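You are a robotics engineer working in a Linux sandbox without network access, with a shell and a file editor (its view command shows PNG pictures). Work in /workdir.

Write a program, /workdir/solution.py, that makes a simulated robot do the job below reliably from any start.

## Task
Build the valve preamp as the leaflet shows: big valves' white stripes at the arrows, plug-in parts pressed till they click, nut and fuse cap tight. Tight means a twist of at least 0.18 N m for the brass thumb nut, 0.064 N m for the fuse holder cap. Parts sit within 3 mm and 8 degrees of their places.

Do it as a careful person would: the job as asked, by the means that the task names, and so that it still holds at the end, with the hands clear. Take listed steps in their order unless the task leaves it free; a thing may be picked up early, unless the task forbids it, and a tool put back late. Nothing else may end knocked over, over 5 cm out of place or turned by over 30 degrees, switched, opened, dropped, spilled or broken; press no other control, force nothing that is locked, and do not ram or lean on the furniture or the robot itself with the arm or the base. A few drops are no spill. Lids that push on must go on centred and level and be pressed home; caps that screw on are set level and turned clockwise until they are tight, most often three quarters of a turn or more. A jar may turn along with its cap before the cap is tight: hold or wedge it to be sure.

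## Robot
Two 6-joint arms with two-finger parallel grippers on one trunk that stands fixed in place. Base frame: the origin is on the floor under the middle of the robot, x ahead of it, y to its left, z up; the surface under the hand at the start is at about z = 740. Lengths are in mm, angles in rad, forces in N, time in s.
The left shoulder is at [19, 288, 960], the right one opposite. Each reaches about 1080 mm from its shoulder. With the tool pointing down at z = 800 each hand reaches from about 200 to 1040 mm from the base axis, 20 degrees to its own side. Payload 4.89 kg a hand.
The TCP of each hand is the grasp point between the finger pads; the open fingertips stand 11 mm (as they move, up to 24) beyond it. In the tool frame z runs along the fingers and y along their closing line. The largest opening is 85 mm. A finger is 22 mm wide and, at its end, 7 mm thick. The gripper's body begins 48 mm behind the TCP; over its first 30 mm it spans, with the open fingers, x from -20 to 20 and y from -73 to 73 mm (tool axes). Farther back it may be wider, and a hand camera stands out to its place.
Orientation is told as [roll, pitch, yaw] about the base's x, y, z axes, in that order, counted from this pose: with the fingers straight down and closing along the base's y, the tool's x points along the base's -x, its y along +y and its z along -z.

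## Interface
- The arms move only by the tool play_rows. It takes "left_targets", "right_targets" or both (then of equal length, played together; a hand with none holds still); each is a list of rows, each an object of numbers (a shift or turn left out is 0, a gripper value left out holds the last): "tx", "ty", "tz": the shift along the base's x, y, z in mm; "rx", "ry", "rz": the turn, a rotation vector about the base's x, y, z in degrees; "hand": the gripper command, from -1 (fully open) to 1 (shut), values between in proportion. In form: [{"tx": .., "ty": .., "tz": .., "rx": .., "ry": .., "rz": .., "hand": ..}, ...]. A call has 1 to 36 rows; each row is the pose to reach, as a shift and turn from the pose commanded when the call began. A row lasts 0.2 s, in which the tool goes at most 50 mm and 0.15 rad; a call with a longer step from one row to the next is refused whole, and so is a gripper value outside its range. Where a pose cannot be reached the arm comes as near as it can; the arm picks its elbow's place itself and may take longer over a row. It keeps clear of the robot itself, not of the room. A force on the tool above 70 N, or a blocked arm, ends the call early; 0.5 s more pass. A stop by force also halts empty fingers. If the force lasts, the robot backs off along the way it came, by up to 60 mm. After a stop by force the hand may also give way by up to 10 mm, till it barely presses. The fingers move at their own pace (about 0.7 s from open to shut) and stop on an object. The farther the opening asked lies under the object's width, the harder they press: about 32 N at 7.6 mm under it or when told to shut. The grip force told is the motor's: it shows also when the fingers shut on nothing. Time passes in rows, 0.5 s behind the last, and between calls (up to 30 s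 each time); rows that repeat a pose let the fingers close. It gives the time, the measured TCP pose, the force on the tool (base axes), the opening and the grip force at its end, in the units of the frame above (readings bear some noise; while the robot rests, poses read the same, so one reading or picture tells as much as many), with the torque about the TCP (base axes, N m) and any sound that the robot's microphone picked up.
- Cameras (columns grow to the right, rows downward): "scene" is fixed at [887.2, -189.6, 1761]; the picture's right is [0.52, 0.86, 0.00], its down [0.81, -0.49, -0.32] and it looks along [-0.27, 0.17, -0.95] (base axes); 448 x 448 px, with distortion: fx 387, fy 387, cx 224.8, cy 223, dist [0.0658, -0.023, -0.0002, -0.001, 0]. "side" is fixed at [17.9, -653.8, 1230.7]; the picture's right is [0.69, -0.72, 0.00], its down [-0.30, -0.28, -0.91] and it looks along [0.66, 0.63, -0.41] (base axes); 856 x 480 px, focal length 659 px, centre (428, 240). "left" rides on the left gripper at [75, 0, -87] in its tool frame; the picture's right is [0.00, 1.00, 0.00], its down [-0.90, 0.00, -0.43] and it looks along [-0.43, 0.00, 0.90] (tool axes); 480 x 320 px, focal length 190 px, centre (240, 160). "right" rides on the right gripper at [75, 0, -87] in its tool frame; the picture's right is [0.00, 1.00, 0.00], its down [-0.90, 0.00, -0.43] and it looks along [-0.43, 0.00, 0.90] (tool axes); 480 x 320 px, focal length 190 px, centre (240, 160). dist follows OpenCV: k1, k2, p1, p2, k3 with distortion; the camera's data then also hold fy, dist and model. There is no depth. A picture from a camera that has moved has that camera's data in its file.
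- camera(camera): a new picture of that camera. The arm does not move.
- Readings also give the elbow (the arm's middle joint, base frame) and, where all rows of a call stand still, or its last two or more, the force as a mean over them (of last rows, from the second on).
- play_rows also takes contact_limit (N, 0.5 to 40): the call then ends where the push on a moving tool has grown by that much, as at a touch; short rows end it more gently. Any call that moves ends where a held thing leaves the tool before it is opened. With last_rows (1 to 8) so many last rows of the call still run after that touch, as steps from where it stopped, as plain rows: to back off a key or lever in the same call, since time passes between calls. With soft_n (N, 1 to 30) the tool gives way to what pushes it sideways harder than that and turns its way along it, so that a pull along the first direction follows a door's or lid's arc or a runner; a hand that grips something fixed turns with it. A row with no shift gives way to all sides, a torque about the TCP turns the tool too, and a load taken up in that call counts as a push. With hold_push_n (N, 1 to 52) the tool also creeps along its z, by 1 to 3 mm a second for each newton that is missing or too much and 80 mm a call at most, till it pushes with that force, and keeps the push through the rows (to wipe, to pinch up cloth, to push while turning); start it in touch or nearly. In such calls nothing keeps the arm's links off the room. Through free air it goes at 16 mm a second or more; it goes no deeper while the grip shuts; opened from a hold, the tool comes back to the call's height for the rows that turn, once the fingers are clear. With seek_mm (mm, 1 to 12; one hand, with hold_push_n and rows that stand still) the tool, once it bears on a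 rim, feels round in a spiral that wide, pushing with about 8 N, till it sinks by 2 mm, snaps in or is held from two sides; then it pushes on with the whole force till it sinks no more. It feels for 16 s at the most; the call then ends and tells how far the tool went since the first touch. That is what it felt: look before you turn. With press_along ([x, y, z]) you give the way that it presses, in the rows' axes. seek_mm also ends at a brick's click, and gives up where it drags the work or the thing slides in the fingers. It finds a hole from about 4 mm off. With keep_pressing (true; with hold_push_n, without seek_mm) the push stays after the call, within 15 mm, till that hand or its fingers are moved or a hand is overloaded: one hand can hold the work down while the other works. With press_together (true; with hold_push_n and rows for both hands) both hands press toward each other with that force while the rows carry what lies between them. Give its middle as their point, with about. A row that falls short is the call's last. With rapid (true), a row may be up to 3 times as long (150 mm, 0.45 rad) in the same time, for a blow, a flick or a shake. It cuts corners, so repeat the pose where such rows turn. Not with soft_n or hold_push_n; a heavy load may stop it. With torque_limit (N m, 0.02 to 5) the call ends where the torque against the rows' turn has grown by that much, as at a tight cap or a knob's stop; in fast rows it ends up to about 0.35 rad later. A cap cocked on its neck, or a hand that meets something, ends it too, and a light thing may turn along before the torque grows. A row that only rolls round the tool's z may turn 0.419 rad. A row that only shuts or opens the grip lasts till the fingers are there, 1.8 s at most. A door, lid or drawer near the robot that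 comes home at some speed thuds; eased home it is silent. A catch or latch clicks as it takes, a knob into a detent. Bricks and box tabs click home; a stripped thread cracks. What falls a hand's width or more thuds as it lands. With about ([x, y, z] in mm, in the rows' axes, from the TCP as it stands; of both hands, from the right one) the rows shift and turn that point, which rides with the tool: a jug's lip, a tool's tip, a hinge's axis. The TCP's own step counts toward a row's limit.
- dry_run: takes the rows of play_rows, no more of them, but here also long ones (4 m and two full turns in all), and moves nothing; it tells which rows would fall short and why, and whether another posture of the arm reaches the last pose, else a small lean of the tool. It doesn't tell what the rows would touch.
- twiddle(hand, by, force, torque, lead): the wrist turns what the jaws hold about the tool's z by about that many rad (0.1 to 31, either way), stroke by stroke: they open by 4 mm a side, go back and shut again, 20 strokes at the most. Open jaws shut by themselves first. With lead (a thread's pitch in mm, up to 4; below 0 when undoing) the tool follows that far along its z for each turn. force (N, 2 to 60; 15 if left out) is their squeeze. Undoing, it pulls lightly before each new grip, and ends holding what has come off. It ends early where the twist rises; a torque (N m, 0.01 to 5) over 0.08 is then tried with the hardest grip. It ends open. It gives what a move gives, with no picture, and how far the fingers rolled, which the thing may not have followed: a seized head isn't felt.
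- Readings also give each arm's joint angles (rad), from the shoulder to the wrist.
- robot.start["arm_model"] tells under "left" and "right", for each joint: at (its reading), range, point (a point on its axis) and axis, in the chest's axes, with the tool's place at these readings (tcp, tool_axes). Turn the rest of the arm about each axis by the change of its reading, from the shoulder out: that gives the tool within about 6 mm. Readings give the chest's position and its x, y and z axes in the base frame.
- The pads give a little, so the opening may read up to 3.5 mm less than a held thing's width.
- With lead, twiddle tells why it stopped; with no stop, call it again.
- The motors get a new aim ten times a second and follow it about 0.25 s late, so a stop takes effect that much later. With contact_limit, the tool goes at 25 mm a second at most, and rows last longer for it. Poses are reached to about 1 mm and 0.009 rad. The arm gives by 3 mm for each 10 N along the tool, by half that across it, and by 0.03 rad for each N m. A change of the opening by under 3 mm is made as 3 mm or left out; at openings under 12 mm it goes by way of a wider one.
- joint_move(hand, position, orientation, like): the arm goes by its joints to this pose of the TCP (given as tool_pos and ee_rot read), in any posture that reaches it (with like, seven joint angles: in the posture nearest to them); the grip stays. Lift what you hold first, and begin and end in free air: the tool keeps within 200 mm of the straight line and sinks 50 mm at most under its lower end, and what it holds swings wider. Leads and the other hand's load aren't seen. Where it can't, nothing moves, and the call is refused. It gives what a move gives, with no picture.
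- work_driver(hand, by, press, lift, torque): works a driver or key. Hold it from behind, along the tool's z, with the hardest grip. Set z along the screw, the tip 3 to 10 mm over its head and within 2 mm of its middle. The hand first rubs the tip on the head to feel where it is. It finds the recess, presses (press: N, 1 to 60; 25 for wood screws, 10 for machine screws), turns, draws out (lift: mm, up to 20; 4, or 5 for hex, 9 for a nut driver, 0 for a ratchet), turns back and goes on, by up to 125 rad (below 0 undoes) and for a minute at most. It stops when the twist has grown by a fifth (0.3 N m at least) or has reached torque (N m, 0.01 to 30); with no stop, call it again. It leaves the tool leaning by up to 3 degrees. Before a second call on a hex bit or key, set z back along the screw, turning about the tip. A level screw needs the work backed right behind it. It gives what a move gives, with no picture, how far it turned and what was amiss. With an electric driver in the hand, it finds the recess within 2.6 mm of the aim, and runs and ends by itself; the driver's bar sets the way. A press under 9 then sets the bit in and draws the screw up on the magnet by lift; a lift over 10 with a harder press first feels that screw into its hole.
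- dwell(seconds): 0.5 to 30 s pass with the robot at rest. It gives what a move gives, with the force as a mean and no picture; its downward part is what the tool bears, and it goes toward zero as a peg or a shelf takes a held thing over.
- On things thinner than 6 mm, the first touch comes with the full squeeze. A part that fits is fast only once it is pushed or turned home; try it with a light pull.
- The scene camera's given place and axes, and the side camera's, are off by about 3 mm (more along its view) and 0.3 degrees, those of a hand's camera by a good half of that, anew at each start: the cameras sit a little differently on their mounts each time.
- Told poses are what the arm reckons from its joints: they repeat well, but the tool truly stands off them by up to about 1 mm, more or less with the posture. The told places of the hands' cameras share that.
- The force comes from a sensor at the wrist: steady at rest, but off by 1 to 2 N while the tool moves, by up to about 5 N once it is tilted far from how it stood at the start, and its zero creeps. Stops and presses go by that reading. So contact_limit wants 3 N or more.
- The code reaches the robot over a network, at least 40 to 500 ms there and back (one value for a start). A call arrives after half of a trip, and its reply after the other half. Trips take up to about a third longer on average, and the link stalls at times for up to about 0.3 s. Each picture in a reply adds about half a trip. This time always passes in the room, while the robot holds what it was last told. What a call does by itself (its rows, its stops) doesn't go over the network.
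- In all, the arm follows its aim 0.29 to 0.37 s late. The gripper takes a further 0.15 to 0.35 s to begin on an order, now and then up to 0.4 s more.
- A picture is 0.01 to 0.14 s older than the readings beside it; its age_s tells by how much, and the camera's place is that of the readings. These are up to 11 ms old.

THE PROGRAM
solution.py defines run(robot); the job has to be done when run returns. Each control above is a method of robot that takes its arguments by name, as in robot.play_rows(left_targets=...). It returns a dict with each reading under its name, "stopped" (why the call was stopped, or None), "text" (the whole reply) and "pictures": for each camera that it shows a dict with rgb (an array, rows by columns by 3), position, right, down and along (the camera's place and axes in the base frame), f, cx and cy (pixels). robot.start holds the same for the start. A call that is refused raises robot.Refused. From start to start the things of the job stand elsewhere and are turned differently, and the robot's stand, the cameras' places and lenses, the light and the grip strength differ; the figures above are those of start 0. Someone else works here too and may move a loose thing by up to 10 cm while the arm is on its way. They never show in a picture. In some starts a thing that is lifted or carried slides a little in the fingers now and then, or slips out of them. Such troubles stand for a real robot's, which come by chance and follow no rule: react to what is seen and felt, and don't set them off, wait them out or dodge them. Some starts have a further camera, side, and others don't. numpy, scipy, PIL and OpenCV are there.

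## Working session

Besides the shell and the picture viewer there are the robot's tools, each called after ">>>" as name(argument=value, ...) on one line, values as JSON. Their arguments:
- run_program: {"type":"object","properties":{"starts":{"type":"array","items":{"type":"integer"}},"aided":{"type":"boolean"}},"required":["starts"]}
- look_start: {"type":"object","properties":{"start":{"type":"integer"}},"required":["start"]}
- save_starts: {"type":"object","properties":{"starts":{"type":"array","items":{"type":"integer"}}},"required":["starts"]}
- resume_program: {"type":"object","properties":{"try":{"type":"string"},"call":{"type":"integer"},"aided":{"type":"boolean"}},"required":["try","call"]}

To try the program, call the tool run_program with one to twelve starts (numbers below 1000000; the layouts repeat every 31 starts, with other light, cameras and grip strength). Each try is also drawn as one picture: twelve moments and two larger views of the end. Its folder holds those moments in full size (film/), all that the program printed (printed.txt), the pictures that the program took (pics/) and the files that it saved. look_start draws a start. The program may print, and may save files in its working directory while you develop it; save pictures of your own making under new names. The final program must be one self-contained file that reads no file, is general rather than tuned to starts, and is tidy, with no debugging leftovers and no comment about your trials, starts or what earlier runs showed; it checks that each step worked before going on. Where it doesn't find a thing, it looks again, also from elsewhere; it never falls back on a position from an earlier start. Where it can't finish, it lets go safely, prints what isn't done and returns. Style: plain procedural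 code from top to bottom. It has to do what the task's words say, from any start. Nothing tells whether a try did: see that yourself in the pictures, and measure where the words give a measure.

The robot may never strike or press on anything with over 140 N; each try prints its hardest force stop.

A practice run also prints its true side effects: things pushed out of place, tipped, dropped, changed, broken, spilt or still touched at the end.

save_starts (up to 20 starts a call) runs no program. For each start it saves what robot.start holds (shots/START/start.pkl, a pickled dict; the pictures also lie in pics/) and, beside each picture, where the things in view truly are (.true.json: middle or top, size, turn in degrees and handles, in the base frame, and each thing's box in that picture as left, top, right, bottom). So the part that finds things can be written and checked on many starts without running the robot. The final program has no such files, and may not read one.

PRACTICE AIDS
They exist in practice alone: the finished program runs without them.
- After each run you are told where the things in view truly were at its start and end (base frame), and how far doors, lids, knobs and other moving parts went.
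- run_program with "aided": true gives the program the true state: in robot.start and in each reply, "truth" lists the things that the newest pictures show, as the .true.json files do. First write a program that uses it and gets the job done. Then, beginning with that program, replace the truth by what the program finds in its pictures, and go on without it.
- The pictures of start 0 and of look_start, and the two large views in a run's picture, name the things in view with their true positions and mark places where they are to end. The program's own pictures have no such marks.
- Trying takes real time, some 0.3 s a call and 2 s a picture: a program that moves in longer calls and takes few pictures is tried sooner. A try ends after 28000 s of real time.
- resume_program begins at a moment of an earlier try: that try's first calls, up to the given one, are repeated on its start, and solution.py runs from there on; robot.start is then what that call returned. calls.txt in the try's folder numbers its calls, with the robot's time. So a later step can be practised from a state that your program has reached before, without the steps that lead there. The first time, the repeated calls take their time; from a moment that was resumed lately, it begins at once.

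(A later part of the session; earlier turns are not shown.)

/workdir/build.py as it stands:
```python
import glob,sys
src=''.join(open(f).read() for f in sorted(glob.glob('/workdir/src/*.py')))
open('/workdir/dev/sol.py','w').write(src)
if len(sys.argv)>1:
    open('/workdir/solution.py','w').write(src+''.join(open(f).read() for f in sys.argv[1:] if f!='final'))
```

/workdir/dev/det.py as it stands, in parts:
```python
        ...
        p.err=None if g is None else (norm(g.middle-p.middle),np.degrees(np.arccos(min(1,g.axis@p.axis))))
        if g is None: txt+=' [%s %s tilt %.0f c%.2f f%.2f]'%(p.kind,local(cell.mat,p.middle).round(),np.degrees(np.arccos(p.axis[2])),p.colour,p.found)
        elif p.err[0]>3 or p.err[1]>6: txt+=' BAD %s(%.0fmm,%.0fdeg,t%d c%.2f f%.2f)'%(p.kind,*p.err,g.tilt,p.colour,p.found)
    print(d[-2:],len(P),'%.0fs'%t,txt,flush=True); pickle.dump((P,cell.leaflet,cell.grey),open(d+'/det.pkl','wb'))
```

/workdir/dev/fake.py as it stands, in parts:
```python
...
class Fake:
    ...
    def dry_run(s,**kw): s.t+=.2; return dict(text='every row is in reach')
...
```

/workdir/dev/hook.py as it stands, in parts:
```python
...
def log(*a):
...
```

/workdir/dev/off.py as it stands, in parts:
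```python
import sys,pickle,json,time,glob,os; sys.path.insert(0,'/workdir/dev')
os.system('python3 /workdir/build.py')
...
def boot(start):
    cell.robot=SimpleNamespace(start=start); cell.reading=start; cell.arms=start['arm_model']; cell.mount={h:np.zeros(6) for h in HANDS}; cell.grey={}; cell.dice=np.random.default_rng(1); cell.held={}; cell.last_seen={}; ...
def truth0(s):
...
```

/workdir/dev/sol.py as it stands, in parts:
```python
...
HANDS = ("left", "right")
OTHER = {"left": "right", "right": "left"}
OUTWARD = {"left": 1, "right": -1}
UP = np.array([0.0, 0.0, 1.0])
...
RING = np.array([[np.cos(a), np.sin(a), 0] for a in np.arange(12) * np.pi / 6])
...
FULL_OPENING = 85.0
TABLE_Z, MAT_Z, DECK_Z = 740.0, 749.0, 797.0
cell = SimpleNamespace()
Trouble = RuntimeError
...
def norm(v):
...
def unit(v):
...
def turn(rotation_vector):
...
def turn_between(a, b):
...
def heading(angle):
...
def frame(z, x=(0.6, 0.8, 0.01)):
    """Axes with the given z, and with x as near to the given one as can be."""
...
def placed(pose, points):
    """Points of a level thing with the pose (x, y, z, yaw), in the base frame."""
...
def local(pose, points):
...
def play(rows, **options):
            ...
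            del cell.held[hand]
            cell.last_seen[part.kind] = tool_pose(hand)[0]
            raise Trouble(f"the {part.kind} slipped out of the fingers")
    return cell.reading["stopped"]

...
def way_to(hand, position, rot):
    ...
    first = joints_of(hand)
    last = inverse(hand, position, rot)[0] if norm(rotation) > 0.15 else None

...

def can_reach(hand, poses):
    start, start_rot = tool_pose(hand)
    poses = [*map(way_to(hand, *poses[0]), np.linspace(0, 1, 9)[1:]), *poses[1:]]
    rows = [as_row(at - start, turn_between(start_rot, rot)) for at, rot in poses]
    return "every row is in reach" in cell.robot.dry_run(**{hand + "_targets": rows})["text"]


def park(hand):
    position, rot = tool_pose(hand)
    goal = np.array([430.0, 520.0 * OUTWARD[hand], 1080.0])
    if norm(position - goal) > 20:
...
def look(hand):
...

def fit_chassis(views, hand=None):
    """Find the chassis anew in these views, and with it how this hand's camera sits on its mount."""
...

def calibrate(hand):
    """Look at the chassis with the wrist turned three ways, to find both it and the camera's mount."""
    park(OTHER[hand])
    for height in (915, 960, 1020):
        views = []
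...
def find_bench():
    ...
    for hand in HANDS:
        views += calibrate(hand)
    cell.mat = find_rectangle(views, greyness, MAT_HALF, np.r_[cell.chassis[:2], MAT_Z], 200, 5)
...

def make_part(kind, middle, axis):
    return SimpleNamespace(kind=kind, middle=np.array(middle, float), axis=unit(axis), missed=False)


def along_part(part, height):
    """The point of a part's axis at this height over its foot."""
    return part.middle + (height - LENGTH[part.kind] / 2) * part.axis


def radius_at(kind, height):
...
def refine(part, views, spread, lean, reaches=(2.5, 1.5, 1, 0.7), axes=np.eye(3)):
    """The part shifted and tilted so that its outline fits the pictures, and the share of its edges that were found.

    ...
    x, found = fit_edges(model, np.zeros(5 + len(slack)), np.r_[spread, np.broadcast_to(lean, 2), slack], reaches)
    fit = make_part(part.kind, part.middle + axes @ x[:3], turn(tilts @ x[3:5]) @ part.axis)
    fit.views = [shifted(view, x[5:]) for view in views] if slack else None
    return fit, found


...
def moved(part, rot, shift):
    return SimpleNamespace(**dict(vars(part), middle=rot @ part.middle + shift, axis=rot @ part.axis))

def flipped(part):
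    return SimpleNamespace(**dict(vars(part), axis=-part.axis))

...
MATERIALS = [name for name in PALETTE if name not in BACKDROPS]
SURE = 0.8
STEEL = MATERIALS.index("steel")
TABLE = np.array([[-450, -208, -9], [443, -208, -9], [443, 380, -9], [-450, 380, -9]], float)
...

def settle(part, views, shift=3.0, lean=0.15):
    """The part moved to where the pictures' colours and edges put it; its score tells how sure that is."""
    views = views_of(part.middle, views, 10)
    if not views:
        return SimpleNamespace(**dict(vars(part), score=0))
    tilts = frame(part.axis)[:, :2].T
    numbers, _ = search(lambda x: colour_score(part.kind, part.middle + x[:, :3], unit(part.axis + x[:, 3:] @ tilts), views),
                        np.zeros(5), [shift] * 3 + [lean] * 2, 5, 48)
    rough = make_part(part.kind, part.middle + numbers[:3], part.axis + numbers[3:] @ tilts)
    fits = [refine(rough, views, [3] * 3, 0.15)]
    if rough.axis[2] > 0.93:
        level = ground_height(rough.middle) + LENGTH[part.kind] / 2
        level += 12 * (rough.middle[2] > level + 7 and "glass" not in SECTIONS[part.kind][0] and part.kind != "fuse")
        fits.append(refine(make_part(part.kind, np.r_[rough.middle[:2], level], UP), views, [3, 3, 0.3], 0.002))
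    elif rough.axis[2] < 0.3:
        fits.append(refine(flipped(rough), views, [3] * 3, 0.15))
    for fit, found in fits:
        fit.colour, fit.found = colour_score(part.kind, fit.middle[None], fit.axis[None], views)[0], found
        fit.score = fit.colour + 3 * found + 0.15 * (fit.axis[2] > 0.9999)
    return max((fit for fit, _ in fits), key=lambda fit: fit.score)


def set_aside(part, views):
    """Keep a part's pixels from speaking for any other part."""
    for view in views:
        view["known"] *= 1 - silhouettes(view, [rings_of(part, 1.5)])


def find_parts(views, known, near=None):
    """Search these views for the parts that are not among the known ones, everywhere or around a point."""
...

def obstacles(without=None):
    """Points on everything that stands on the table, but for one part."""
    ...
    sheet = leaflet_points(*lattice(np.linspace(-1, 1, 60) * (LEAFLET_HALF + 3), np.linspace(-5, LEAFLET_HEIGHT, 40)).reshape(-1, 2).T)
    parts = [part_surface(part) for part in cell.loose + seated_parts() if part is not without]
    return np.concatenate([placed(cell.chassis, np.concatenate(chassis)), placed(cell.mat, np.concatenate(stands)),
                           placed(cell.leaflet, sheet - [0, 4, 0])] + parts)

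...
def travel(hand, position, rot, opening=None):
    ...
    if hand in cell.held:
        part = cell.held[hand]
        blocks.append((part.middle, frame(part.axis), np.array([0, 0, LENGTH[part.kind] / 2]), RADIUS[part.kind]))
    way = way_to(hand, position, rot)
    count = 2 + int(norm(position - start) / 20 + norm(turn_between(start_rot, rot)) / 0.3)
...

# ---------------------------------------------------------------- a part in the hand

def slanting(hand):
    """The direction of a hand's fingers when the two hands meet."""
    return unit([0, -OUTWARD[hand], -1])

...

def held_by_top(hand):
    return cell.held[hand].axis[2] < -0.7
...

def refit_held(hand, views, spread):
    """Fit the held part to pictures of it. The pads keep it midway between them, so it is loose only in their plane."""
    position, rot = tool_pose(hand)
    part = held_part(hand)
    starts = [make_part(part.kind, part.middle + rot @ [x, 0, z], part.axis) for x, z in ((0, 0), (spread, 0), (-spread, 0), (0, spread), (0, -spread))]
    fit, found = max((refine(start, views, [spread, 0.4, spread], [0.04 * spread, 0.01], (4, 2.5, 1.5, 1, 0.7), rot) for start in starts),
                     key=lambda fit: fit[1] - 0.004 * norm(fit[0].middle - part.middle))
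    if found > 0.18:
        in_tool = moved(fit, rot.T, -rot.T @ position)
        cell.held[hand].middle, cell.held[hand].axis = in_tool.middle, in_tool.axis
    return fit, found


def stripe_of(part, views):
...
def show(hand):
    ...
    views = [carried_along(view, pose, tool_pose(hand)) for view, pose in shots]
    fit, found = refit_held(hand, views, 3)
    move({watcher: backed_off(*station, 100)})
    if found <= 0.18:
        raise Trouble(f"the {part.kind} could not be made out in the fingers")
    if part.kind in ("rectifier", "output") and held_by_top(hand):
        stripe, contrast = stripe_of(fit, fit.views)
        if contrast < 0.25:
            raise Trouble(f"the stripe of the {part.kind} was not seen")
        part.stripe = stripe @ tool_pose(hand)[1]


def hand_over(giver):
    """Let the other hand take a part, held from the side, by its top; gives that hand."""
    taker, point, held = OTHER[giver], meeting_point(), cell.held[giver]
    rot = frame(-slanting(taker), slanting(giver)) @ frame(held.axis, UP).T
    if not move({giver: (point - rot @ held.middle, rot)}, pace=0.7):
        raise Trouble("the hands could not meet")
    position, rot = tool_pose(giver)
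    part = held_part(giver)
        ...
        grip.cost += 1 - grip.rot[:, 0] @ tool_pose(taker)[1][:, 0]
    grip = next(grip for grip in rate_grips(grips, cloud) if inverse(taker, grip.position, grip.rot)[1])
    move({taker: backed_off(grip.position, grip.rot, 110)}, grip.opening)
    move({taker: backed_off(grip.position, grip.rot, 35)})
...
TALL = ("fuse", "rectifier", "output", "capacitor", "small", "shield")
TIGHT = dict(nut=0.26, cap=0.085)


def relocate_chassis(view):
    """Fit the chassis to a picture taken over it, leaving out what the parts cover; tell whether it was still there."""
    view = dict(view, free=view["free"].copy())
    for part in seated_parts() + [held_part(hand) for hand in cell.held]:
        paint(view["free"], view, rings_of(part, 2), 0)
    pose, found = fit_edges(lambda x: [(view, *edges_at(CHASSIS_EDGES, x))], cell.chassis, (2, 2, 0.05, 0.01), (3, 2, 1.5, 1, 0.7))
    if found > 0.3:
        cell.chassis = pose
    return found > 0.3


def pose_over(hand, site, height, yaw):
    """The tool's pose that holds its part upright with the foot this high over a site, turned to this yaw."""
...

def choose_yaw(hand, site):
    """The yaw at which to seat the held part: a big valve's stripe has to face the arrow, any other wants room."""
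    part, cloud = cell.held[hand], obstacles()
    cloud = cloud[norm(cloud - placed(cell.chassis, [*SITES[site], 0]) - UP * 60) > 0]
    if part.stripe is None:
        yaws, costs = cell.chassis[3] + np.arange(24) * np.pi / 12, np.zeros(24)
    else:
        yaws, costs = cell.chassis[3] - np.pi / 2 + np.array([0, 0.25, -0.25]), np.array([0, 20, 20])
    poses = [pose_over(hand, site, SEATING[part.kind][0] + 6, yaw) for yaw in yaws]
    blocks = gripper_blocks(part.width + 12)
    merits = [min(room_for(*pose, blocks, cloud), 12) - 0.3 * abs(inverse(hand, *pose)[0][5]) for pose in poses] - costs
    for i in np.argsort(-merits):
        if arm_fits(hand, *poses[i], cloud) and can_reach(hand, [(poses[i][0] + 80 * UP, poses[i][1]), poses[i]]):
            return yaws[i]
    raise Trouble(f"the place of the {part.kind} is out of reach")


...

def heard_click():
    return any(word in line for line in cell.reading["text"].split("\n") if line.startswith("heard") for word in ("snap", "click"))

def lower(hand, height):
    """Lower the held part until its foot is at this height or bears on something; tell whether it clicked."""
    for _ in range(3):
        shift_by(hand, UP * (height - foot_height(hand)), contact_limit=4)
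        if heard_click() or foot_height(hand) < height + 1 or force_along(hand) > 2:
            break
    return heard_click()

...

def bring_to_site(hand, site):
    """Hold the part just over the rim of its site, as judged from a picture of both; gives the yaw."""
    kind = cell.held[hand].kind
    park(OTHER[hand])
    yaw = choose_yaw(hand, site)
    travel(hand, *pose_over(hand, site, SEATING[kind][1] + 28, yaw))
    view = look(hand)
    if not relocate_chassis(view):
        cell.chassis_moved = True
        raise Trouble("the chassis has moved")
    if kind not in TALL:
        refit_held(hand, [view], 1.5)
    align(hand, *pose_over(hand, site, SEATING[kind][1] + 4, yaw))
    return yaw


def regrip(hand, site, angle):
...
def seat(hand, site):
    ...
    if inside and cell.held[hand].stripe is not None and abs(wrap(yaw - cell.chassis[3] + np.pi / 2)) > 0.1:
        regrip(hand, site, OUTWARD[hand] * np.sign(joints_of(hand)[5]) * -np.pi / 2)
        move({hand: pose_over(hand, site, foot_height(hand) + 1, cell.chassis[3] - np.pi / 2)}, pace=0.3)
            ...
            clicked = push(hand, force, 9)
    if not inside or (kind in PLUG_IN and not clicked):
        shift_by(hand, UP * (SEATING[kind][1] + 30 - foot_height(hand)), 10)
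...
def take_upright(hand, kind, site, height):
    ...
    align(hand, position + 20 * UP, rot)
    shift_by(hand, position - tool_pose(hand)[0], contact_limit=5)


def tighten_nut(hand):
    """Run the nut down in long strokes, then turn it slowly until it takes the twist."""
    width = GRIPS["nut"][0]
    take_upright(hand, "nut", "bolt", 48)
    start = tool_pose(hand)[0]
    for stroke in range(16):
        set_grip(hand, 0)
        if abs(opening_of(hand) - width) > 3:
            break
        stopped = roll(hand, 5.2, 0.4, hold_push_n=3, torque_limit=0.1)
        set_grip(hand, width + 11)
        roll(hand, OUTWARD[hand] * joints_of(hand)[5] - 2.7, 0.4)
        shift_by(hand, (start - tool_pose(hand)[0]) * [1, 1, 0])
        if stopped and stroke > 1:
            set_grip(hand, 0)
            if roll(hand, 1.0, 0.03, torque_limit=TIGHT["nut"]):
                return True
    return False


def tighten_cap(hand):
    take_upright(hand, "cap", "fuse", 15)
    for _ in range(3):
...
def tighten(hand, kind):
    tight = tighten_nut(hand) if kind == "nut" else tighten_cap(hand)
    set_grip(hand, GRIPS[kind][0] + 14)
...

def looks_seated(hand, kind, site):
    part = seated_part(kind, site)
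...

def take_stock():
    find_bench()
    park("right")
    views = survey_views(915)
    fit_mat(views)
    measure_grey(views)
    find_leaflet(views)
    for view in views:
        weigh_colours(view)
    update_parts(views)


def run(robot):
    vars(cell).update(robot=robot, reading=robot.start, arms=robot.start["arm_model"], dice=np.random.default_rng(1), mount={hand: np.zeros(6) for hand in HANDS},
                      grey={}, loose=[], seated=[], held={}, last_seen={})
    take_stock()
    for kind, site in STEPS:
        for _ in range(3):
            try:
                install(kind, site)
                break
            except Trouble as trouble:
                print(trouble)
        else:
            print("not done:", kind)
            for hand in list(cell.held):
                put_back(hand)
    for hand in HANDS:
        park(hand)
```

```bash
cd /workdir && cat > dev/ed.py <<'E'
def sub(f,a,b,n=1):
    p='/workdir/src/'+[x for x in __import__('os').listdir('/workdir/src') if x.startswith(str(f))][0]; s=open(p).read()
    assert s.count(a)>=1 and (n==0 or s.count(a)==n),(f,s.count(a),a[:60]); open(p,'w').write(s.replace(a,b))
def fn(f,name,text):
    import re
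    p='/workdir/src/'+[x for x in __import__('os').listdir('/workdir/src') if x.startswith(str(f))][0]; s=open(p).read()
    m=re.search(r'^def %s\(.*?(?=^\n\n\S|\Z)'%name,s,re.S|re.M); assert m,name
    t=text.strip('\n')+'\n' if text else ''
    open(p,'w').write(s[:m.start()]+t+s[m.end():] if text else s[:m.start()-2]+s[m.end():])
E
cat > tmp/e1.py <<'E'
import sys; sys.path.insert(0,'/workdir/dev')
from ed import *
sub(10,"if norm(rotation) > 0.15 else None","if norm(rotation) > 0.15 or (abs(first[5]) > 2.7 and norm(position - start) > 70) else None")
fn(10,'can_reach','''
def can_reach(hand, poses):
    """Ask the robot whether the hand can go through these poses without meeting its own body."""
    (start, start_rot), rows, rotation = tool_pose(hand), [], np.zeros(3)
    for position, rot in [*map(way_to(hand, *poses[0]), np.linspace(0, 1, 13)[1:]), *poses[1:]]:
        short = turn_between(start_rot, rot)
        rotation = min(short, short - 2 * np.pi * unit(short), key=lambda way: norm(way - rotation))
        rows.append(as_row(position - start, rotation))
    return "every row is in reach" in cell.robot.dry_run(**{hand + "_targets": rows})["text"]
''')
sub(10,"            cell.last_seen[part.kind] = tool_pose(hand)[0]\n","            cell.lost.append(tool_pose(hand)[0])\n")
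fn(30,'calibrate','''
def calibrate(hand, heights):
    """Look at the chassis with the wrist turned three ways, to find both it and the camera's mount."""
    park(OTHER[hand])
    for height in heights:
        views = []
        for swing in (1.5, 0, -1.5):
            side = -heading(cell.mat[3] + np.pi / 2 + swing)
            move({hand: looking_pose(hand, cell.chassis[:3] + 75 * side, side, height)}, FULL_OPENING)
            views.append(look(hand))
        if fit_chassis(views):
            return views
    raise Trouble("the chassis was not found")
''')
sub(30,"views += calibrate(hand)","views += calibrate(hand, (915, 960, 1020))")
fn(30,'fit_chassis','''
def fit_chassis(views):
    """Find the chassis anew in views of one hand's camera, and with it how that camera sits on its mount."""
    rough, hand = find_rectangle(views, redness, CHASSIS_HALF, np.r_[cell.chassis[:2], DECK_Z], 200, 3), views[0]["hand"]
    spread = (4, 4, 0.1, 0.03, 1.5, 1.5, 3.5, 0.005, 0.005, 0.005)
    fits = [fit_edges(lambda x: [(remount(view, x[4:]), *edges_at(CHASSIS_EDGES, x[:4])) for view in views],
                      np.r_[rough + [0, 0, 0, flip], cell.mount[hand]], spread, (6, 4, 2.5, 1.5, 1, 0.7)) for flip in (0, np.pi)]
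    numbers, found = max(fits, key=lambda fit: fit[1])
    if found > 0.3:
        cell.chassis, cell.mount[hand] = numbers[:4], numbers[4:]
    return found > 0.3
''')
fn(40,'make_part','''
def make_part(kind, middle, axis):
    """A part in a pose. Its evidence is what has spoken so far for its top being the end that the axis points to."""
    return SimpleNamespace(kind=kind, middle=np.array(middle, float), axis=unit(axis), evidence=0.0, missed=False, doubted=False)


def changed(part, **changes):
    return SimpleNamespace(**dict(vars(part), **changes))
''')
sub(40,'''    fit = make_part(part.kind, part.middle + axes @ x[:3], turn(tilts @ x[3:5]) @ part.axis)
    fit.views = [shifted(view, x[5:]) for view in views] if slack else None
    return fit, found
''','''    return changed(part, middle=part.middle + axes @ x[:3], axis=turn(tilts @ x[3:5]) @ part.axis, found=found, slack=x[5:])
''')
sub(40,"fits the pictures, and the share of its edges that were found.","fits the pictures; its found is the share of its edges that show.")
sub(40,"return SimpleNamespace(**dict(vars(part), middle=rot @ part.middle + shift, axis=rot @ part.axis))","return changed(part, middle=rot @ part.middle + shift, axis=rot @ part.axis)")
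sub(40,"return SimpleNamespace(**dict(vars(part), axis=-part.axis))","return changed(part, axis=-part.axis, evidence=-part.evidence)")
fn(50,'unrest','''
def ground_gap(kind, middles, axes):
    """How high the lowest point of a part in each of these poses would be over the ground."""
    lowest = np.array([middles + (h - LENGTH[kind] / 2) * axes + r * (axes * axes[:, 2:] - UP) / (norm(axes[:, :2])[:, None] + 0.05)
                       for h0, h1, r0, r1, *_ in SECTIONS[kind] for h, r in ((h0, r0), (h1, r1))])
    return (lowest[..., 2] - ground_height(lowest)).min(0)


def unrest(kind, middles, axes):
    """How far a part in each of these poses would hang in the air or sink into the ground."""
    gap, stands = ground_gap(kind, middles, axes), np.array(STANDS)
    by_stand = (norm(local(cell.mat, middles)[:, None, :2] - stands[:, :2]) - stands[:, 2]).min(1)
    leeway = np.where(axes[:, 2] > 0.995, np.where(by_stand < 5, 13, 1.5), np.where(by_stand < LENGTH[kind] / 2, 13, 6))
    return np.maximum(-gap - 1.5, 0) + np.maximum(gap - leeway, 0)


def right_way_round(part, views):
    """The part with its axis pointing to its top, where only the colours of its two ends tell top from foot."""
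    radius, mix, middling = ENDS[part.kind]
    ring, evidence = radius * RING @ frame(part.axis).T, part.evidence
    for view, way in product(views, (1, -1)):
        end = part.middle + way * part.axis * LENGTH[part.kind] / 2
        pixels = project(view, end + ring)[None]
        weight = max(way * part.axis @ unit(view["eye"] - end) - 0.25, 0) * (200 / norm(view["eye"] - end)) ** 2
        weight *= (sample(view["free"], pixels) * ~behind_chassis(view["eye"], end + ring)).mean()
        colour = np.log((sample(view["image"], pixels)[0] / cell.grey[view["hand"]] * 100 + 12) / 112)
        evidence += way * weight * np.clip(np.median(colour @ mix) - middling, -0.4, 0.4)
    part = changed(part, evidence=evidence)
    return part if evidence >= 0 else flipped(part)
''')
sub(50,'SURE = 0.8\n','''# For a ring of this radius on a part's ends: a mix of the logarithms of red, green and blue that is over this value on its top only.
ENDS = dict(capacitor=(5, (1, 0, -1), -0.3), knob=(8, (1, 0, -1), 0.6), cap=(3.5, (0, 1, 0), -1.1), shield=(9.3, (0, 1, 0), -0.7))
SURE = 0.8
''')
fn(50,'settle','''
def settle(part, views, shift=3.0, lean=0.15):
    """The part moved to where the pictures' colours and edges put it; its score tells how sure that is."""
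    views, kind = views_of(part.middle, views, 10), part.kind
    if not views:
        return changed(part, score=0)
    tilts = frame(part.axis)[:, :2].T
    numbers, _ = search(lambda x: colour_score(kind, part.middle + x[:, :3], unit(part.axis + x[:, 3:] @ tilts), views),
                        np.zeros(5), [shift] * 3 + [lean] * 2, 5, 48)
    rough = changed(part, middle=part.middle + numbers[:3], axis=unit(part.axis + numbers[3:] @ tilts))
    fits = [refine(rough, views, [3] * 3, 0.15)]
    if rough.axis[2] > 0.85:
        level = ground_height(rough.middle) + LENGTH[kind] / 2
        level += 12 * (kind in ("pad", "disc") and rough.middle[2] > level + 7)
        fits.append(refine(changed(rough, middle=np.r_[rough.middle[:2], level], axis=UP), views, [3, 3, 0.3], 0.002))
    elif rough.axis[2] < 0.3 and kind in ENDS:
        fits = [refine(right_way_round(fits[0], views), views, [1] * 3, 0.05, (1, 0.7))]
    elif rough.axis[2] < 0.3:
        fits.append(refine(flipped(rough), views, [3] * 3, 0.15))
    for fit in fits:
        fit.score = rate_fit(fit, views) + 0.15 * (fit.axis[2] > 0.9999)
    best = max(fits, key=lambda fit: fit.score)
    gap = ground_gap(kind, best.middle[None], best.axis[None])[0]
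    return changed(best, middle=best.middle - UP * np.clip(gap, -2.5, 0))


def rate_fit(fit, views):
    return colour_score(fit.kind, fit.middle[None], fit.axis[None], views)[0] + 3 * fit.found
''')
sub(60,'''    parts = [part_surface(part) for part in cell.loose + seated_parts() if part is not without]
    return np.concatenate([placed(cell.chassis, np.concatenate(chassis)), placed(cell.mat, np.concatenate(stands)),''','''    parts = [part_surface(part) for part in cell.loose + seated_parts() if part is not without]
    mat = stands + [edge[0] for edge in rectangle(*MAT_HALF, -2, 3)]
    return np.concatenate([placed(cell.chassis, np.concatenate(chassis)), placed(cell.mat, np.concatenate(mat)),''')
sub(60,'''        part = cell.held[hand]
        blocks.append((part.middle, frame(part.axis), np.array([0, 0, LENGTH[part.kind] / 2]), RADIUS[part.kind]))
''','''        blocks.append(block_of(cell.held[hand]))
''')
sub(60,'def obstacles(','''def block_of(part):
    return part.middle, frame(part.axis), np.array([0, 0, LENGTH[part.kind] / 2]), RADIUS[part.kind]


def obstacles(''')
E
python3 tmp/e1.py && cat > src/70_taking.py <<'E'


# ---------------------------------------------------------------- keeping track of the loose parts

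def hand_for(point):
    return "left" if point[1] > 0 else "right"


def look_at_table(hand):
    view = look(hand)
    weigh_colours(view)
    return view


def look_from(hand, spots, side, lowest):
    """Pictures from over these spots, each from as low as there is room."""
    park(OTHER[hand])
    cloud, blocks, views = obstacles(), gripper_blocks(FULL_OPENING), []
    for spot in spots:
        poses = [looking_pose(hand, spot, side, lowest + rise) for rise in (0, 25, 55, 90, 140, 210)]
        travel(hand, *next((pose for pose in poses if room_for(*pose, blocks, cloud) > 25), poses[-1]), FULL_OPENING)
        views.append(look_at_table(hand))
    return views


def look_around(hand, part):
    """Three close pictures of a part: from two opposite sides, which are its ends if it lies, and from between them."""
    lying = part.axis[2] < 0.8
    along = unit(part.axis * [1, 1, 0]) if lying else heading(cell.mat[3] + np.pi / 2)
    side = np.cross(along, UP)
    side, reach = side * np.sign(side @ tool_pose(hand)[1][:, 0] + 1e-6), 90 + lying * LENGTH[part.kind] / 3
    spots = [part.middle + ahead * along + aside * side for ahead, aside in ((-reach, 20), (reach, 20), (0, 95))]
    return look_from(hand, spots, side, 830 if lying else 850)


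def loose_parts(kind):
    return [part for part in cell.loose if part.kind == kind and not part.missed]


def known_parts():
    return [part for part in cell.loose if not part.missed] + seated_parts() + [held_part(hand) for hand in cell.held]


def update_parts(views, point=None):
    """Check the loose parts around a point against new pictures, and look for those that are no longer where they were."""
    for i, part in enumerate(cell.loose):
        if not part.missed and (point is None or norm(part.middle - point) < 110):
            fit = settle(part, views, 2, 0.08)
            if fit.score > SURE:
                cell.loose[i] = fit
            else:
                part.missed = True
                cell.lost.append(part.middle)
    for part in find_parts(views, known_parts(), point):
        stale = [old for old in cell.loose if old.missed and old.kind == part.kind]
        forget(min(stale, key=lambda old: norm(old.middle - part.middle), default=None))
        cell.loose.append(part)


def forget(part):
    cell.loose = [other for other in cell.loose if other is not part]


def search_for(kind):
    """Look around each place where a part was lost and then, if there is none of this kind, all over the table."""
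    while cell.lost:
        point = np.r_[cell.lost.pop()[:2], MAT_Z]
        if len(known_parts()) < sum(COUNTS.values()):
            views = look_from(hand_for(point), point + RING[::2] * 120, heading(cell.mat[3]), 890)
            others = list(cell.lost)
            update_parts(views, point)
            cell.lost = others
    for height in (945, 1000):
        if not loose_parts(kind):
            for hand in HANDS:
                park(hand)
            views = survey_views(height)
            for view in views:
                weigh_colours(view)
            update_parts(views)
    if not loose_parts(kind):
        raise Trouble(f"the {kind} was not found")


# ---------------------------------------------------------------- taking a part and putting it down

# For a grip from the top: the part's width and how far the fingertips may reach down it.
# For a grip from the side, which leaves the top free for the other hand: heights over the foot, with the widths there.
GRIPS = dict(pad=(56, (5, 3), ()), transformer=(56.5, (22, 17), ((4, 57),)), disc=(50, (9, 6), ()), nut=(25, (11, 8), ((-3, 25),)),
             fuse=(6.3, (10,), ((7, 6.3),)), cap=(22, (15, 11), ((-1, 22),)), rectifier=(32, (22,), ((21.5, 30.5), (65, 42))),
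             output=(28.2, (26, 20), ((21.5, 30.5), (44, 28.2))), capacitor=(24.4, (18, 13), ((10, 24.4), (3, 24.4))),
             small=(20.8, (24, 19), ((18, 20.8), (13, 20.8))), shield=(28.5, (20, 14), ((24, 28.5), (10, 28.5))),
             knob=(29, (13, 9), ((-4, 29),)))


def grip_at(part, height, rot, width, inset, gap, cost):
    """A grip with the part's axis, at this height, so far in from the fingertips; the open fingers leave this gap."""
    position = along_part(part, height) - rot[:, 2] * (fingertip(width) - inset)
    return SimpleNamespace(position=position, rot=rot, width=width, opening=min(width + 2 * gap, FULL_OPENING), gap=gap, cost=cost)


def top_grips(part, slants, reference=(1, 0, 0), count=24):
    width, depths, _ = GRIPS[part.kind]
    for angle, slant, (rank, depth), gap in product(np.arange(count) * 2 * np.pi / count, slants, enumerate(depths), (7, 4.5, 3)):
        rot = frame(-part.axis, reference) @ turn(UP * angle) @ turn([0, slant, 0])
        yield grip_at(part, LENGTH[part.kind] - depth + 4, rot, width, 4, gap, 1.2 * rank + 7 * abs(slant))


def side_grips(part, places):
    for roll, slant, way, (rank, (height, width)), inset, gap in product(
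            np.radians([0, -12, 12, -25, 25, -38, 38]), np.radians([0, -12, 12, -25, -38]), (-1, 1), enumerate(places), (9, 4.5), (7, 4.5, 3)):
        across = turn(part.axis * roll) @ frame(part.axis, -UP)[:, 0]
        rot = frame(across * np.cos(slant) - part.axis * np.sin(slant), way * part.axis)
        yield grip_at(part, height, rot, width, min(inset, width / 2 - 0.5), gap, 3 + 0.7 * rank + 4 * abs(slant) + 0.8 * (inset < 9))


def any_places(kind):
    """Heights and widths for side grips all along a part, from its middle outward; they serve only to move it."""
    heights = LENGTH[kind] * np.array([0.5, 0.65, 0.35, 0.8, 0.2, 0.95, 0.05])
    return [(height, 2 * max(radius_at(kind, height + rise) for rise in range(-9, 10))) for height in heights]


def rate_grips(grips, cloud):
    """The grips from best to worst, by the room that they leave the fingers."""
    blocks = lru_cache(maxsize=None)(gripper_blocks)
    for grip in grips:
        grip.room = min(room_for(grip.position, grip.rot, blocks(grip.opening), cloud), grip.gap)
        grip.merit = 1.5 * min(grip.room, 3.5) + 0.5 * grip.room - grip.cost
    return sorted(grips, key=lambda grip: -grip.merit)


def backed_off(position, rot, distance):
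    return position - rot[:, 2] * distance, rot


def plan_grip(part, places):
    """The best grip on a loose part that one of the arms can take, by the top or at these places on its side."""
    grips = list(top_grips(part, np.radians([0, -12, 12, -24, 24, -35, 35]))) if part.axis[2] > 0.4 else []
    grips += list(side_grips(part, places)) if part.axis[2] < 0.8 else []
    grips = [grip for grip in grips if grip.rot[2, 2] < -0.68]
    for grip in grips:
        grip.cost += 3 * np.arccos(min(1, -grip.rot[2, 2])) + 0.1 * (grip.rot[:, 0] @ unit(part.middle * [1, 1, 0]))
        grip.cost += sum(2.5 for old in cell.failed if norm(old.position - grip.position) < 6 and abs(old.rot[:, 1] @ grip.rot[:, 1]) > 0.98)
    cloud, refused = obstacles(part), []
    for grip in rate_grips(grips, cloud[norm(cloud - part.middle) < 380]):
        for hand in (hand_for(part.middle), OTHER[hand_for(part.middle)]):
            poses = [backed_off(grip.position, grip.rot, 60), (grip.position, grip.rot)]
            like_refused = any(hand == other and norm(rot[:, 2] - grip.rot[:, 2]) < 0.05 and rot[:, 0] @ grip.rot[:, 0] > 0.5
                               for other, rot in refused)
            if not like_refused and all(arm_fits(hand, *pose, cloud) for pose in poses):
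                park(OTHER[hand])
                if can_reach(hand, poses):
                    grip.hand = hand
                    return grip
                refused.append((hand, grip.rot))
    raise Trouble(f"the {part.kind} is out of reach")


def force_along(hand):
    return -np.dot(cell.reading[hand + "_wrist_force"], tool_pose(hand)[1][:, 2])


def relax(hand):
    """Draw back until the tool barely presses."""
    if force_along(hand) > 3:
        shift_by(hand, -0.3 * (force_along(hand) - 1) * tool_pose(hand)[1][:, 2])


def feel_towards(hand, goal, limit):
    """Go slowly to a point, or as far as the first touch; tell by how much the tool stays short of it."""
    for _ in range(3):
        before = tool_pose(hand)[0]
        if not shift_by(hand, goal - before, contact_limit=limit) or heard("snap") or norm(tool_pose(hand)[0] - before) < 1:
            break
    return (goal - tool_pose(hand)[0]) @ tool_pose(hand)[1][:, 2]


def heard(sound):
    return any(sound in line for line in cell.reading["text"].split("\n") if line.startswith("heard"))


def close_on(hand, part, grip):
    """Go straight in from where the hand stands, feeling for anything in the way, and shut the fingers on the part."""
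    short = feel_towards(hand, grip.position, 6)
    if short < 4:
        relax(hand)
        set_grip(hand, 0)
    if short >= 4 or abs(opening_of(hand) - grip.width) > 4.5:
        cell.failed.append(grip)
        set_grip(hand, grip.opening)
        shift_by(hand, -50 * grip.rot[:, 2])
        raise Trouble(f"the {part.kind} was not gripped")
    position, rot = tool_pose(hand)
    held = moved(part, rot.T, -rot.T @ position)
    cell.held[hand] = changed(held, middle=held.middle * [1, 0, 1], axis=unit(held.axis * [1, 0, 1]), width=opening_of(hand), stripe=None)


def look_closely(part):
    """The part as close pictures show it now."""
    update_parts(look_around(hand_for(part.middle), part), part.middle)
    fresh = min(loose_parts(part.kind), key=lambda other: norm(other.middle - part.middle), default=None)
    if fresh is None or norm(fresh.middle - part.middle) > 25:
        raise Trouble(f"the {part.kind} has moved")
    return fresh


def take(part, grip):
    """Take a part with this grip, unless a last picture from just before it shows that it has gone."""
    hand = grip.hand
    reach = max((part_surface(part) - grip.position) @ -grip.rot[:, 2]) + fingertip(grip.opening)
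    travel(hand, *backed_off(grip.position, grip.rot, reach + 22), grip.opening)
    views = [look_at_table(hand)]
    fit = refine(part, views, [1.5, 1.5, 0.5], 0.02)
    part.doubted = not part.doubted and (rate_fit(fit, views) < 0.5 or norm(fit.middle - part.middle) > 4)
    if part.doubted:
        raise Trouble(f"the {part.kind} may have moved")
    close_on(hand, part, grip)
    forget(part)
    shift_by(hand, 60 * UP, 12)
    return hand


def pick_up(kind):
    """Take the freest part of this kind so that it can be fitted; one that is hemmed in is first moved into the open."""
    search_for(kind)
    part = look_closely(max(loose_parts(kind), key=lambda part: 5 * part.axis[2] + min(
        cKDTree(obstacles(part)).query(part_surface(part))[0].min(), 12)))
    grip = plan_grip(part, GRIPS[kind][2])
    if grip.room < 1 and part.axis[2] < 0.8:
        other = plan_grip(part, any_places(kind))
        if other.room > grip.room + 1:
            part = look_closely(put_down(take(part, other)))
            grip = plan_grip(part, GRIPS[kind][2])
    return take(part, grip)


def held_by_top(hand):
    return cell.held[hand].axis[2] < -0.7


def put_down(hand):
    """Set what a hand holds on a free spot of the mat: upright if it is held by the top, else lying."""
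    park(OTHER[hand])
    part, cloud, upright = cell.held[hand], obstacles(), held_by_top(hand)
    spots = placed(cell.mat, lattice(np.arange(-360, 361, 15), np.arange(-105, 106, 15), [0]).reshape(-1, 3))
    merits = np.minimum(cKDTree(cloud[:, :2]).query(spots[:, :2])[0], LENGTH[part.kind] / 2 + 20) - 0.04 * norm(spots - tool_pose(hand)[0])
    merits -= 100 * ((ground_height(spots) > MAT_Z) | (norm(spots[:, :2]) < 350))
    blocks, choices = gripper_blocks(part.width + 14) + [block_of(part)], []
    for spot, way in product(spots[np.argsort(-merits)[:40:3]], RING):
        rot = frame(UP, way) @ frame(part.axis, (1, 0, 0)).T if upright else frame(way, -UP) @ frame(part.axis, UP).T
        position = spot + UP * (LENGTH[part.kind] / 2 if upright else RADIUS[part.kind]) - rot @ part.middle
        choices.append((room_for(position + 6 * UP, rot, blocks, cloud) + rot[:, 0] @ tool_pose(hand)[1][:, 0], position, rot))
    for _, position, rot in sorted(choices, key=lambda choice: -choice[0]):
        if arm_fits(hand, position, rot, cloud) and can_reach(hand, [(position + 30 * UP, rot), (position, rot)]):
            travel(hand, position + 30 * UP, rot)
            feel_towards(hand, position - 8 * UP, 4)
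            cell.loose.append(held_part(hand))
            let_go(hand, part.width + 14, 60)
            return cell.loose[-1]
    raise Trouble(f"no free spot for the {part.kind} is within reach")


def let_go(hand, opening, distance):
    relax(hand)
    del cell.held[hand]
    set_grip(hand, opening)
    shift_by(hand, -distance * tool_pose(hand)[1][:, 2])


def may_roll_off(part):
    ends = local(cell.mat, part.middle + np.outer((-70, 70), unit(np.cross(part.axis, UP))))
    return part.axis[2] < 0.3 and not ((ends > TABLE[0] - 4) & (ends < TABLE[2]))[:, :2].all()


def secure_parts():
    """Move into the middle of the mat what lies where it could roll off the table."""
    for part in [part for part in cell.loose if not part.missed and may_roll_off(part)][:1]:
        part = look_closely(part)
        put_down(take(part, plan_grip(part, any_places(part.kind))))
        secure_parts()
E
python3 - <<'E'
import sys; sys.path.insert(0,'/workdir/dev')
from ed import *
fn(75,'held_by_top','')
fn(75,'refit_held','''
def refit_held(hand, views, spread):
    """Fit the held part to pictures of it. The pads keep it midway between them, so it is loose only in their plane."""
    part, rot = held_part(hand), tool_pose(hand)[1]
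    starts = [changed(part, middle=part.middle + rot @ [x, 0, z] * spread) for x, z in ((0, 0), (1, 0), (-1, 0), (0, 1), (0, -1))]
    return max((refine(start, views, [spread, 0.4, spread], [0.04 * spread, 0.01], (4, 2.5, 1.5, 1, 0.7), rot) for start in starts),
               key=lambda fit: fit.found - 0.004 * norm(fit.middle - part.middle))


def hold_as(hand, part):
    position, rot = tool_pose(hand)
    cell.held[hand] = moved(part, rot.T, -rot.T @ position)
''')
sub(75,'''    fit, found = refit_held(hand, views, 3)
    move({watcher: backed_off(*station, 100)})
    if found <= 0.18:
        raise Trouble(f"the {part.kind} could not be made out in the fingers")
    if part.kind in ("rectifier", "output") and held_by_top(hand):
        stripe, contrast = stripe_of(fit, fit.views)
        if contrast < 0.25:
            raise Trouble(f"the stripe of the {part.kind} was not seen")
        part.stripe = stripe @ tool_pose(hand)[1]
''','''    move({watcher: backed_off(*station, 100)})
    fit = refit_held(hand, views, 3)
    if fit.found < 0.3:
        fit = max(fit, refit_held(hand, views, 8), key=lambda fit: fit.found)
    if fit.found < 0.18:
        raise Trouble(f"the {part.kind} could not be made out in the fingers")
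    views = [dict(shifted(view, fit.slack), free=np.ones_like(view["free"])) for view in views]
    if part.kind in ENDS and not held_by_top(hand):
        fit = right_way_round(fit, views)
    if part.kind in KEYED and held_by_top(hand):
        stripe, contrast = stripe_of(fit, views)
        if contrast < 0.25:
            raise Trouble(f"the stripe of the {part.kind} was not seen")
        fit.stripe = stripe @ tool_pose(hand)[1]
    hold_as(hand, fit)
''')
sub(75,'''# ---------------------------------------------------------------- a part in the hand
''','''# ---------------------------------------------------------------- a part in the hand

KEYED = ("rectifier", "output")

''')
sub(75,'''    if not move({giver: (point - rot @ held.middle, rot)}, pace=0.7):
        raise Trouble("the hands could not meet")
''','''    move({giver: (point - rot @ held.middle, rot)}, pace=0.7)
''')
sub(75,'''    grip = next(grip for grip in rate_grips(grips, cloud) if inverse(taker, grip.position, grip.rot)[1])
''','''    grip = next((grip for grip in rate_grips(grips, cloud) if grip.room > -1 and inverse(taker, grip.position, grip.rot)[1]), None)
    if grip is None:
        put_down(giver)
        raise Trouble(f"the top of the {part.kind} was not free for the other hand")
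''')
fn(80,'relocate_chassis','''
def relocate_chassis(view):
    """Fit the chassis to a picture taken over it, leaving out what the parts cover; if it has gone, find it anew."""
    view = dict(view, free=view["free"].copy())
    for part in seated_parts() + [held_part(hand) for hand in cell.held]:
        paint(view["free"], view, rings_of(part, 2), 0)
    pose, found = fit_edges(lambda x: [(view, *edges_at(CHASSIS_EDGES, x))], cell.chassis, (2, 2, 0.05, 0.01), (3, 2, 1.5, 1, 0.7))
    if found < 0.25:
        calibrate(OTHER[view["hand"]], (950, 1000))
        raise Trouble("the chassis has moved")
    cell.chassis = pose
''')
fn(80,'choose_yaw','''
def choose_yaw(hand, site):
    """The yaw at which to seat the held part: a big valve's stripe has to face the arrow, any other wants room."""
    part, cloud = cell.held[hand], obstacles()
    if part.stripe is None:
        yaws, costs = cell.chassis[3] + np.arange(24) * np.pi / 12, np.zeros(24)
    else:
        yaws, costs = cell.chassis[3] - np.pi / 2 + np.array([0, 0.25, -0.25]), np.array([0, 20, 20])
    poses = [pose_over(hand, site, SEATING[part.kind][0] + 6, yaw) for yaw in yaws]
    blocks = gripper_blocks(part.width + 12)
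    merits = [min(room_for(*pose, blocks, cloud), 12) - 0.3 * abs(inverse(hand, *pose)[0][5]) for pose in poses] - costs
    for i in np.argsort(-merits):
        if arm_fits(hand, *poses[i], cloud):
            return yaws[i]
    raise Trouble(f"the place of the {part.kind} is out of reach")
''')
fn(80,'heard_click','')
fn(80,'lower','''
def lower(hand, height):
    """Lower the held part until its foot is at this height or bears on something; tell whether it clicked."""
    feel_towards(hand, tool_pose(hand)[0] + UP * (height - foot_height(hand)), 4)
    return heard("snap")
''')
sub(80,'    return heard_click()','    return heard("snap")')
fn(80,'bring_to_site','''
def bring_to_site(hand, site):
    """Hold the part a little over the rim of its site, as judged from a picture of both; gives the yaw."""
    kind = cell.held[hand].kind
    park(OTHER[hand])
    yaw = choose_yaw(hand, site)
    travel(hand, *pose_over(hand, site, SEATING[kind][1] + 30, yaw))
    view = look(hand)
    relocate_chassis(view)
    if kind not in TALL:
        fit = refit_held(hand, [view], 1.5)
        if fit.found > 0.18:
            hold_as(hand, fit)
    align(hand, *pose_over(hand, site, SEATING[kind][1] + 10, yaw))
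    return yaw
''')
fn(80,'regrip','''
def regrip(hand, angle):
    """Leave the part standing in its socket and take it anew with the wrist turned by this angle."""
    part, stripe = held_part(hand), tool_pose(hand)[1] @ cell.held[hand].stripe
    rot = frame(-UP, turn(UP * angle) @ tool_pose(hand)[1][:, 0])
    grip = grip_at(part, LENGTH[part.kind] - GRIPS[part.kind][1][0] + 4, rot, part.width, 4, 6, 0)
    cell.loose.append(part)
    let_go(hand, grip.opening, 40)
    move({hand: backed_off(grip.position, rot, 40)})
    close_on(hand, part, grip)
    forget(part)
    cell.held[hand].stripe = stripe @ tool_pose(hand)[1]
''')
sub(80,"regrip(hand, site, OUTWARD[hand] * np.sign(joints_of(hand)[5]) * -np.pi / 2)","regrip(hand, -OUTWARD[hand] * np.sign(joints_of(hand)[5]) * np.pi / 3)")
sub(80,"    if not inside or (kind in PLUG_IN and not clicked):","    if not (clicked if kind in PLUG_IN else inside):")
sub(80,'''    shift_by(hand, position - tool_pose(hand)[0], contact_limit=5)
''','''    feel_towards(hand, position, 5)
''')
fn(80,'tighten_nut','''
def tighten_nut(hand):
    """Run the nut down in long strokes, then turn it slowly until it takes the twist."""
    width, near_end = GRIPS["nut"][0], False
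    take_upright(hand, "nut", "bolt", 48)
    position, rot = tool_pose(hand)
    for _ in range(24):
        idle = cell.reading[hand + "_torque"][2]
        set_grip(hand, 0)
        if abs(opening_of(hand) - width) > 3:
            return False
        if not near_end:
            near_end = roll(hand, 5.2, 0.4, hold_push_n=3, torque_limit=0.12)
        elif not roll(hand, 1.3, 0.04, torque_limit=TIGHT["nut"]):
            near_end = False
        elif abs(cell.reading[hand + "_torque"][2] - idle) > 0.19:
            return True
        position[2] = max(tool_pose(hand)[0][2], DECK_Z + SEATING["nut"][0] + fingertip(width) + 2)
        set_grip(hand, width + 11)
        move({hand: (position, rot)})
    return False
''')
sub(80,"TIGHT = dict(nut=0.26, cap=0.085)","TIGHT = dict(nut=0.3, cap=0.09)")
fn(80,'looks_seated','''
def sits_in_place(part, views):
    fit = refine(part, views, [1.5, 1.5, 1.5], 0.01)
    return fit.found > 0.2 and norm(fit.middle - part.middle) < 3


def check_seated(hand, kind, site):
    """See that a part sits in its place; if it shows elsewhere instead, it is loose again."""
    part = seated_part(kind, site)
    if not sits_in_place(part, [look(hand)]):
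        views = look_around(hand, part)
        if not sits_in_place(part, views):
            cell.seated.remove((kind, site))
            strays = [stray for stray in find_parts(views, known_parts(), part.middle) if stray.kind == kind]
            if strays and norm(strays[0].middle - part.middle) > 5:
                cell.loose.append(strays[0])
                raise Trouble(f"the {kind} did not stay in its place")
            cell.seated.append((kind, site))


def stripe_error(hand, kind, site):
    """How far a seated big valve's stripe is turned from its arrow, as seen from the front."""
    part, front = seated_part(kind, site), heading(cell.chassis[3] - np.pi / 2)
    views = look_from(hand, [part.middle + 125 * front], front, 880)
    stripe, contrast = stripe_of(refine(part, views, [1, 1, 1], 0.005), views)
    return np.arctan2(np.cross(front, stripe)[2], front @ stripe) * (contrast > 0.25)
''')
fn(80,'install','''
def install(kind, site, again):
    """Bring a part to its site and fasten it there, going on from where an earlier attempt was broken off."""
    hand = hand_for(seated_part(kind, site).middle)
    if (kind, site) not in cell.seated:
        hand = next(iter(cell.held), None) or pick_up(kind)
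        if not held_by_top(hand):
            show(hand)
            hand = hand_over(hand)
        if kind in TALL or again:
            show(hand)
        seat(hand, site)
    if kind in TIGHT:
        tighten(hand, kind)
    check_seated(hand, kind, site)
    if kind in KEYED:
        stripe_error(hand, kind, site)
''')
sub(80,'''    tight = tighten_nut(hand) if''','''    park(OTHER[hand])
    tight = tighten_nut(hand) if''')
fn(90,'take_stock','''
def take_stock():
    """Find the bench, the leaflet and all the parts."""
    find_bench()
    park("right")
    views = survey_views(915)
    fit_mat(views)
    measure_grey(views)
    find_leaflet(views)
    for view in views:
        weigh_colours(view)
    update_parts(views)


def draw_back():
    """Open the empty hands a little and take them out of the way, and lift the one that holds a part."""
    if len(cell.held) == 2:
        giver = next(hand for hand in HANDS if not held_by_top(hand))
        let_go(giver, opening_of(giver) + 14, 110)
    for hand in sorted(HANDS, key=lambda hand: hand in cell.held):
        if hand in cell.held:
            shift_by(hand, UP * max(960 - tool_pose(hand)[0][2], 1))
        else:
            if cell.reading[hand + "_gripper_force"] > 3:
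                set_grip(hand, opening_of(hand) + 12)
            if norm(tool_pose("left")[0] - tool_pose("right")[0]) < 200:
                shift_by(hand, -100 * tool_pose(hand)[1][:, 2])
            park(hand)


def free_hands():
    draw_back()
    for hand in list(cell.held):
        put_down(hand)


def persist(work, attempts):
    """Try a piece of work until it is done; every third attempt begins with empty hands. Tell whether it got done."""
    for attempt in range(attempts):
        try:
            if attempt:
                draw_back() if attempt % 3 else free_hands()
            work(attempt > 0)
            return True
        except (Trouble, cell.robot.Refused) as trouble:
            print(trouble)
    return False
''')
fn(90,'run','''
def run(robot):
    vars(cell).update(robot=robot, reading=robot.start, arms=robot.start["arm_model"], dice=np.random.default_rng(1),
                      mount={hand: np.zeros(6) for hand in HANDS}, grey={}, loose=[], seated=[], held={}, lost=[], failed=[])
    undone = list(STEPS)
    if persist(lambda again: take_stock(), 2):
        persist(lambda again: (free_hands() if again else None, secure_parts()), 4)
        while undone and persist(lambda again: install(*undone[0], again), 8):
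            undone.pop(0)
    persist(lambda again: (free_hands(), draw_back()), 3)
    print("not done: " + ", ".join(f"{kind} at {site}" for kind, site in undone) if undone else "the preamp is built")
''')
p='/workdir/dev/off.py'; s=open(p).read().replace("cell.last_seen={};","cell.lost=[]; cell.failed=[];"); open(p,'w').write(s)
p='/workdir/dev/det.py'; s=open(p).read().replace('p.colour','p.score').replace("p.err[1]>6","p.err[1]>6 or 0"); s=s.replace("    print(d[-2:],len(P)","    txt+=' | '+' '.join('%s %.2f'%(p.kind,p.evidence) for p in P if p.evidence)\n    print(d[-2:],len(P)"); open(p,'w').write(s)
E
cat dev/detall.sh; bash dev/detall.sh
```

```text
export OMP_NUM_THREADS=1 OPENBLAS_NUM_THREADS=1
L=($(ls -d ../runs/*/bench.pkl | sed 's/.*start\([0-9]*\).*/\1/' | sort -n)); n=$((${#L[@]}/2))
python3 det.py ${L[@]:0:$n} > ../tmp/a.txt 2>&1 &  sleep 2; python3 det.py ${L[@]:$n} > ../tmp/b.txt 2>&1; wait; cat ../tmp/a.txt ../tmp/b.txt
python3.13: can't open file '/workdir/det.py': [Errno 2] No such file or directory
python3.13: can't open file '/workdir/det.py': [Errno 2] No such file or directoryls: cannot access '../runs/*/bench.pkl': No such file or directory
```

```bash
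cd /workdir
cd dev && bash detall.sh
```

```text
62 16 17s  [knob [ -39. -185.    6.] tilt 85 c1.89 f0.41] BAD small(3mm,3deg,t90 c1.16 f0.30) | knob 0.16
63 16 19s  BAD capacitor(1mm,177deg,t90 c2.30 f0.49) BAD rectifier(4mm,7deg,t77 c1.38 f0.31) [knob [328.   5.   9.] tilt 0 c2.48 f0.53] | capacitor 0.04
64 16 17s  [knob [ -49. -156.    9.] tilt 0 c2.16 f0.44] BAD small(6mm,175deg,t90 c1.19 f0.29) | 
65 16 14s  [knob [-67. 159.   9.] tilt 1 c2.55 f0.56] | shield 0.19 cap 0.21
66 16 15s  BAD capacitor(0mm,177deg,t90 c2.63 f0.60) [knob [ 155. -143.    9.] tilt 0 c2.51 f0.56] | capacitor 0.06
67 16 18s  [knob [ 65. 172.   7.] tilt 32 c2.42 f0.55] | shield 0.11 shield 0.01
68 16 15s  [knob [ 389. -104.    9.] tilt 0 c2.23 f0.48] | 
69 16 13s  BAD rectifier(3mm,0deg,t84 c1.49 f0.40) [knob [ 77. 163.   8.] tilt 2 c2.01 f0.52] BAD cap(3mm,176deg,t88 c1.52 f0.39) | cap 0.24
70 16 21s  BAD capacitor(2mm,178deg,t90 c2.25 f0.53) [knob [ 14. 157.   9.] tilt 0 c2.36 f0.52] | capacitor 0.01 cap 0.22
71 16 16s  [knob [ 104. -148.    9.] tilt 0 c2.52 f0.54] | 
72 16 14s  BAD output(12mm,2deg,t102 c1.13 f0.28) [knob [ 220. -131.    9.] tilt 0 c2.73 f0.61] | 
75 16 16s  [knob [-120. -174.    5.] tilt 26 c2.40 f0.54] | 
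77 16 14s  [knob [-205. -100.    9.] tilt 0 c2.54 f0.56] | cap 0.23
80 16 17s  [knob [  91. -173.    7.] tilt 44 c1.99 f0.48] | capacitor 0.07
81 16 16s  BAD shield(1mm,179deg,t90 c1.80 f0.34) [knob [-220.   32.    9.] tilt 0 c2.48 f0.55] BAD small(3mm,5deg,t90 c1.02 f0.27) | shield 0.08
85 16 16s  [knob [-135.  152.    9.] tilt 0 c2.07 f0.42] | 
```

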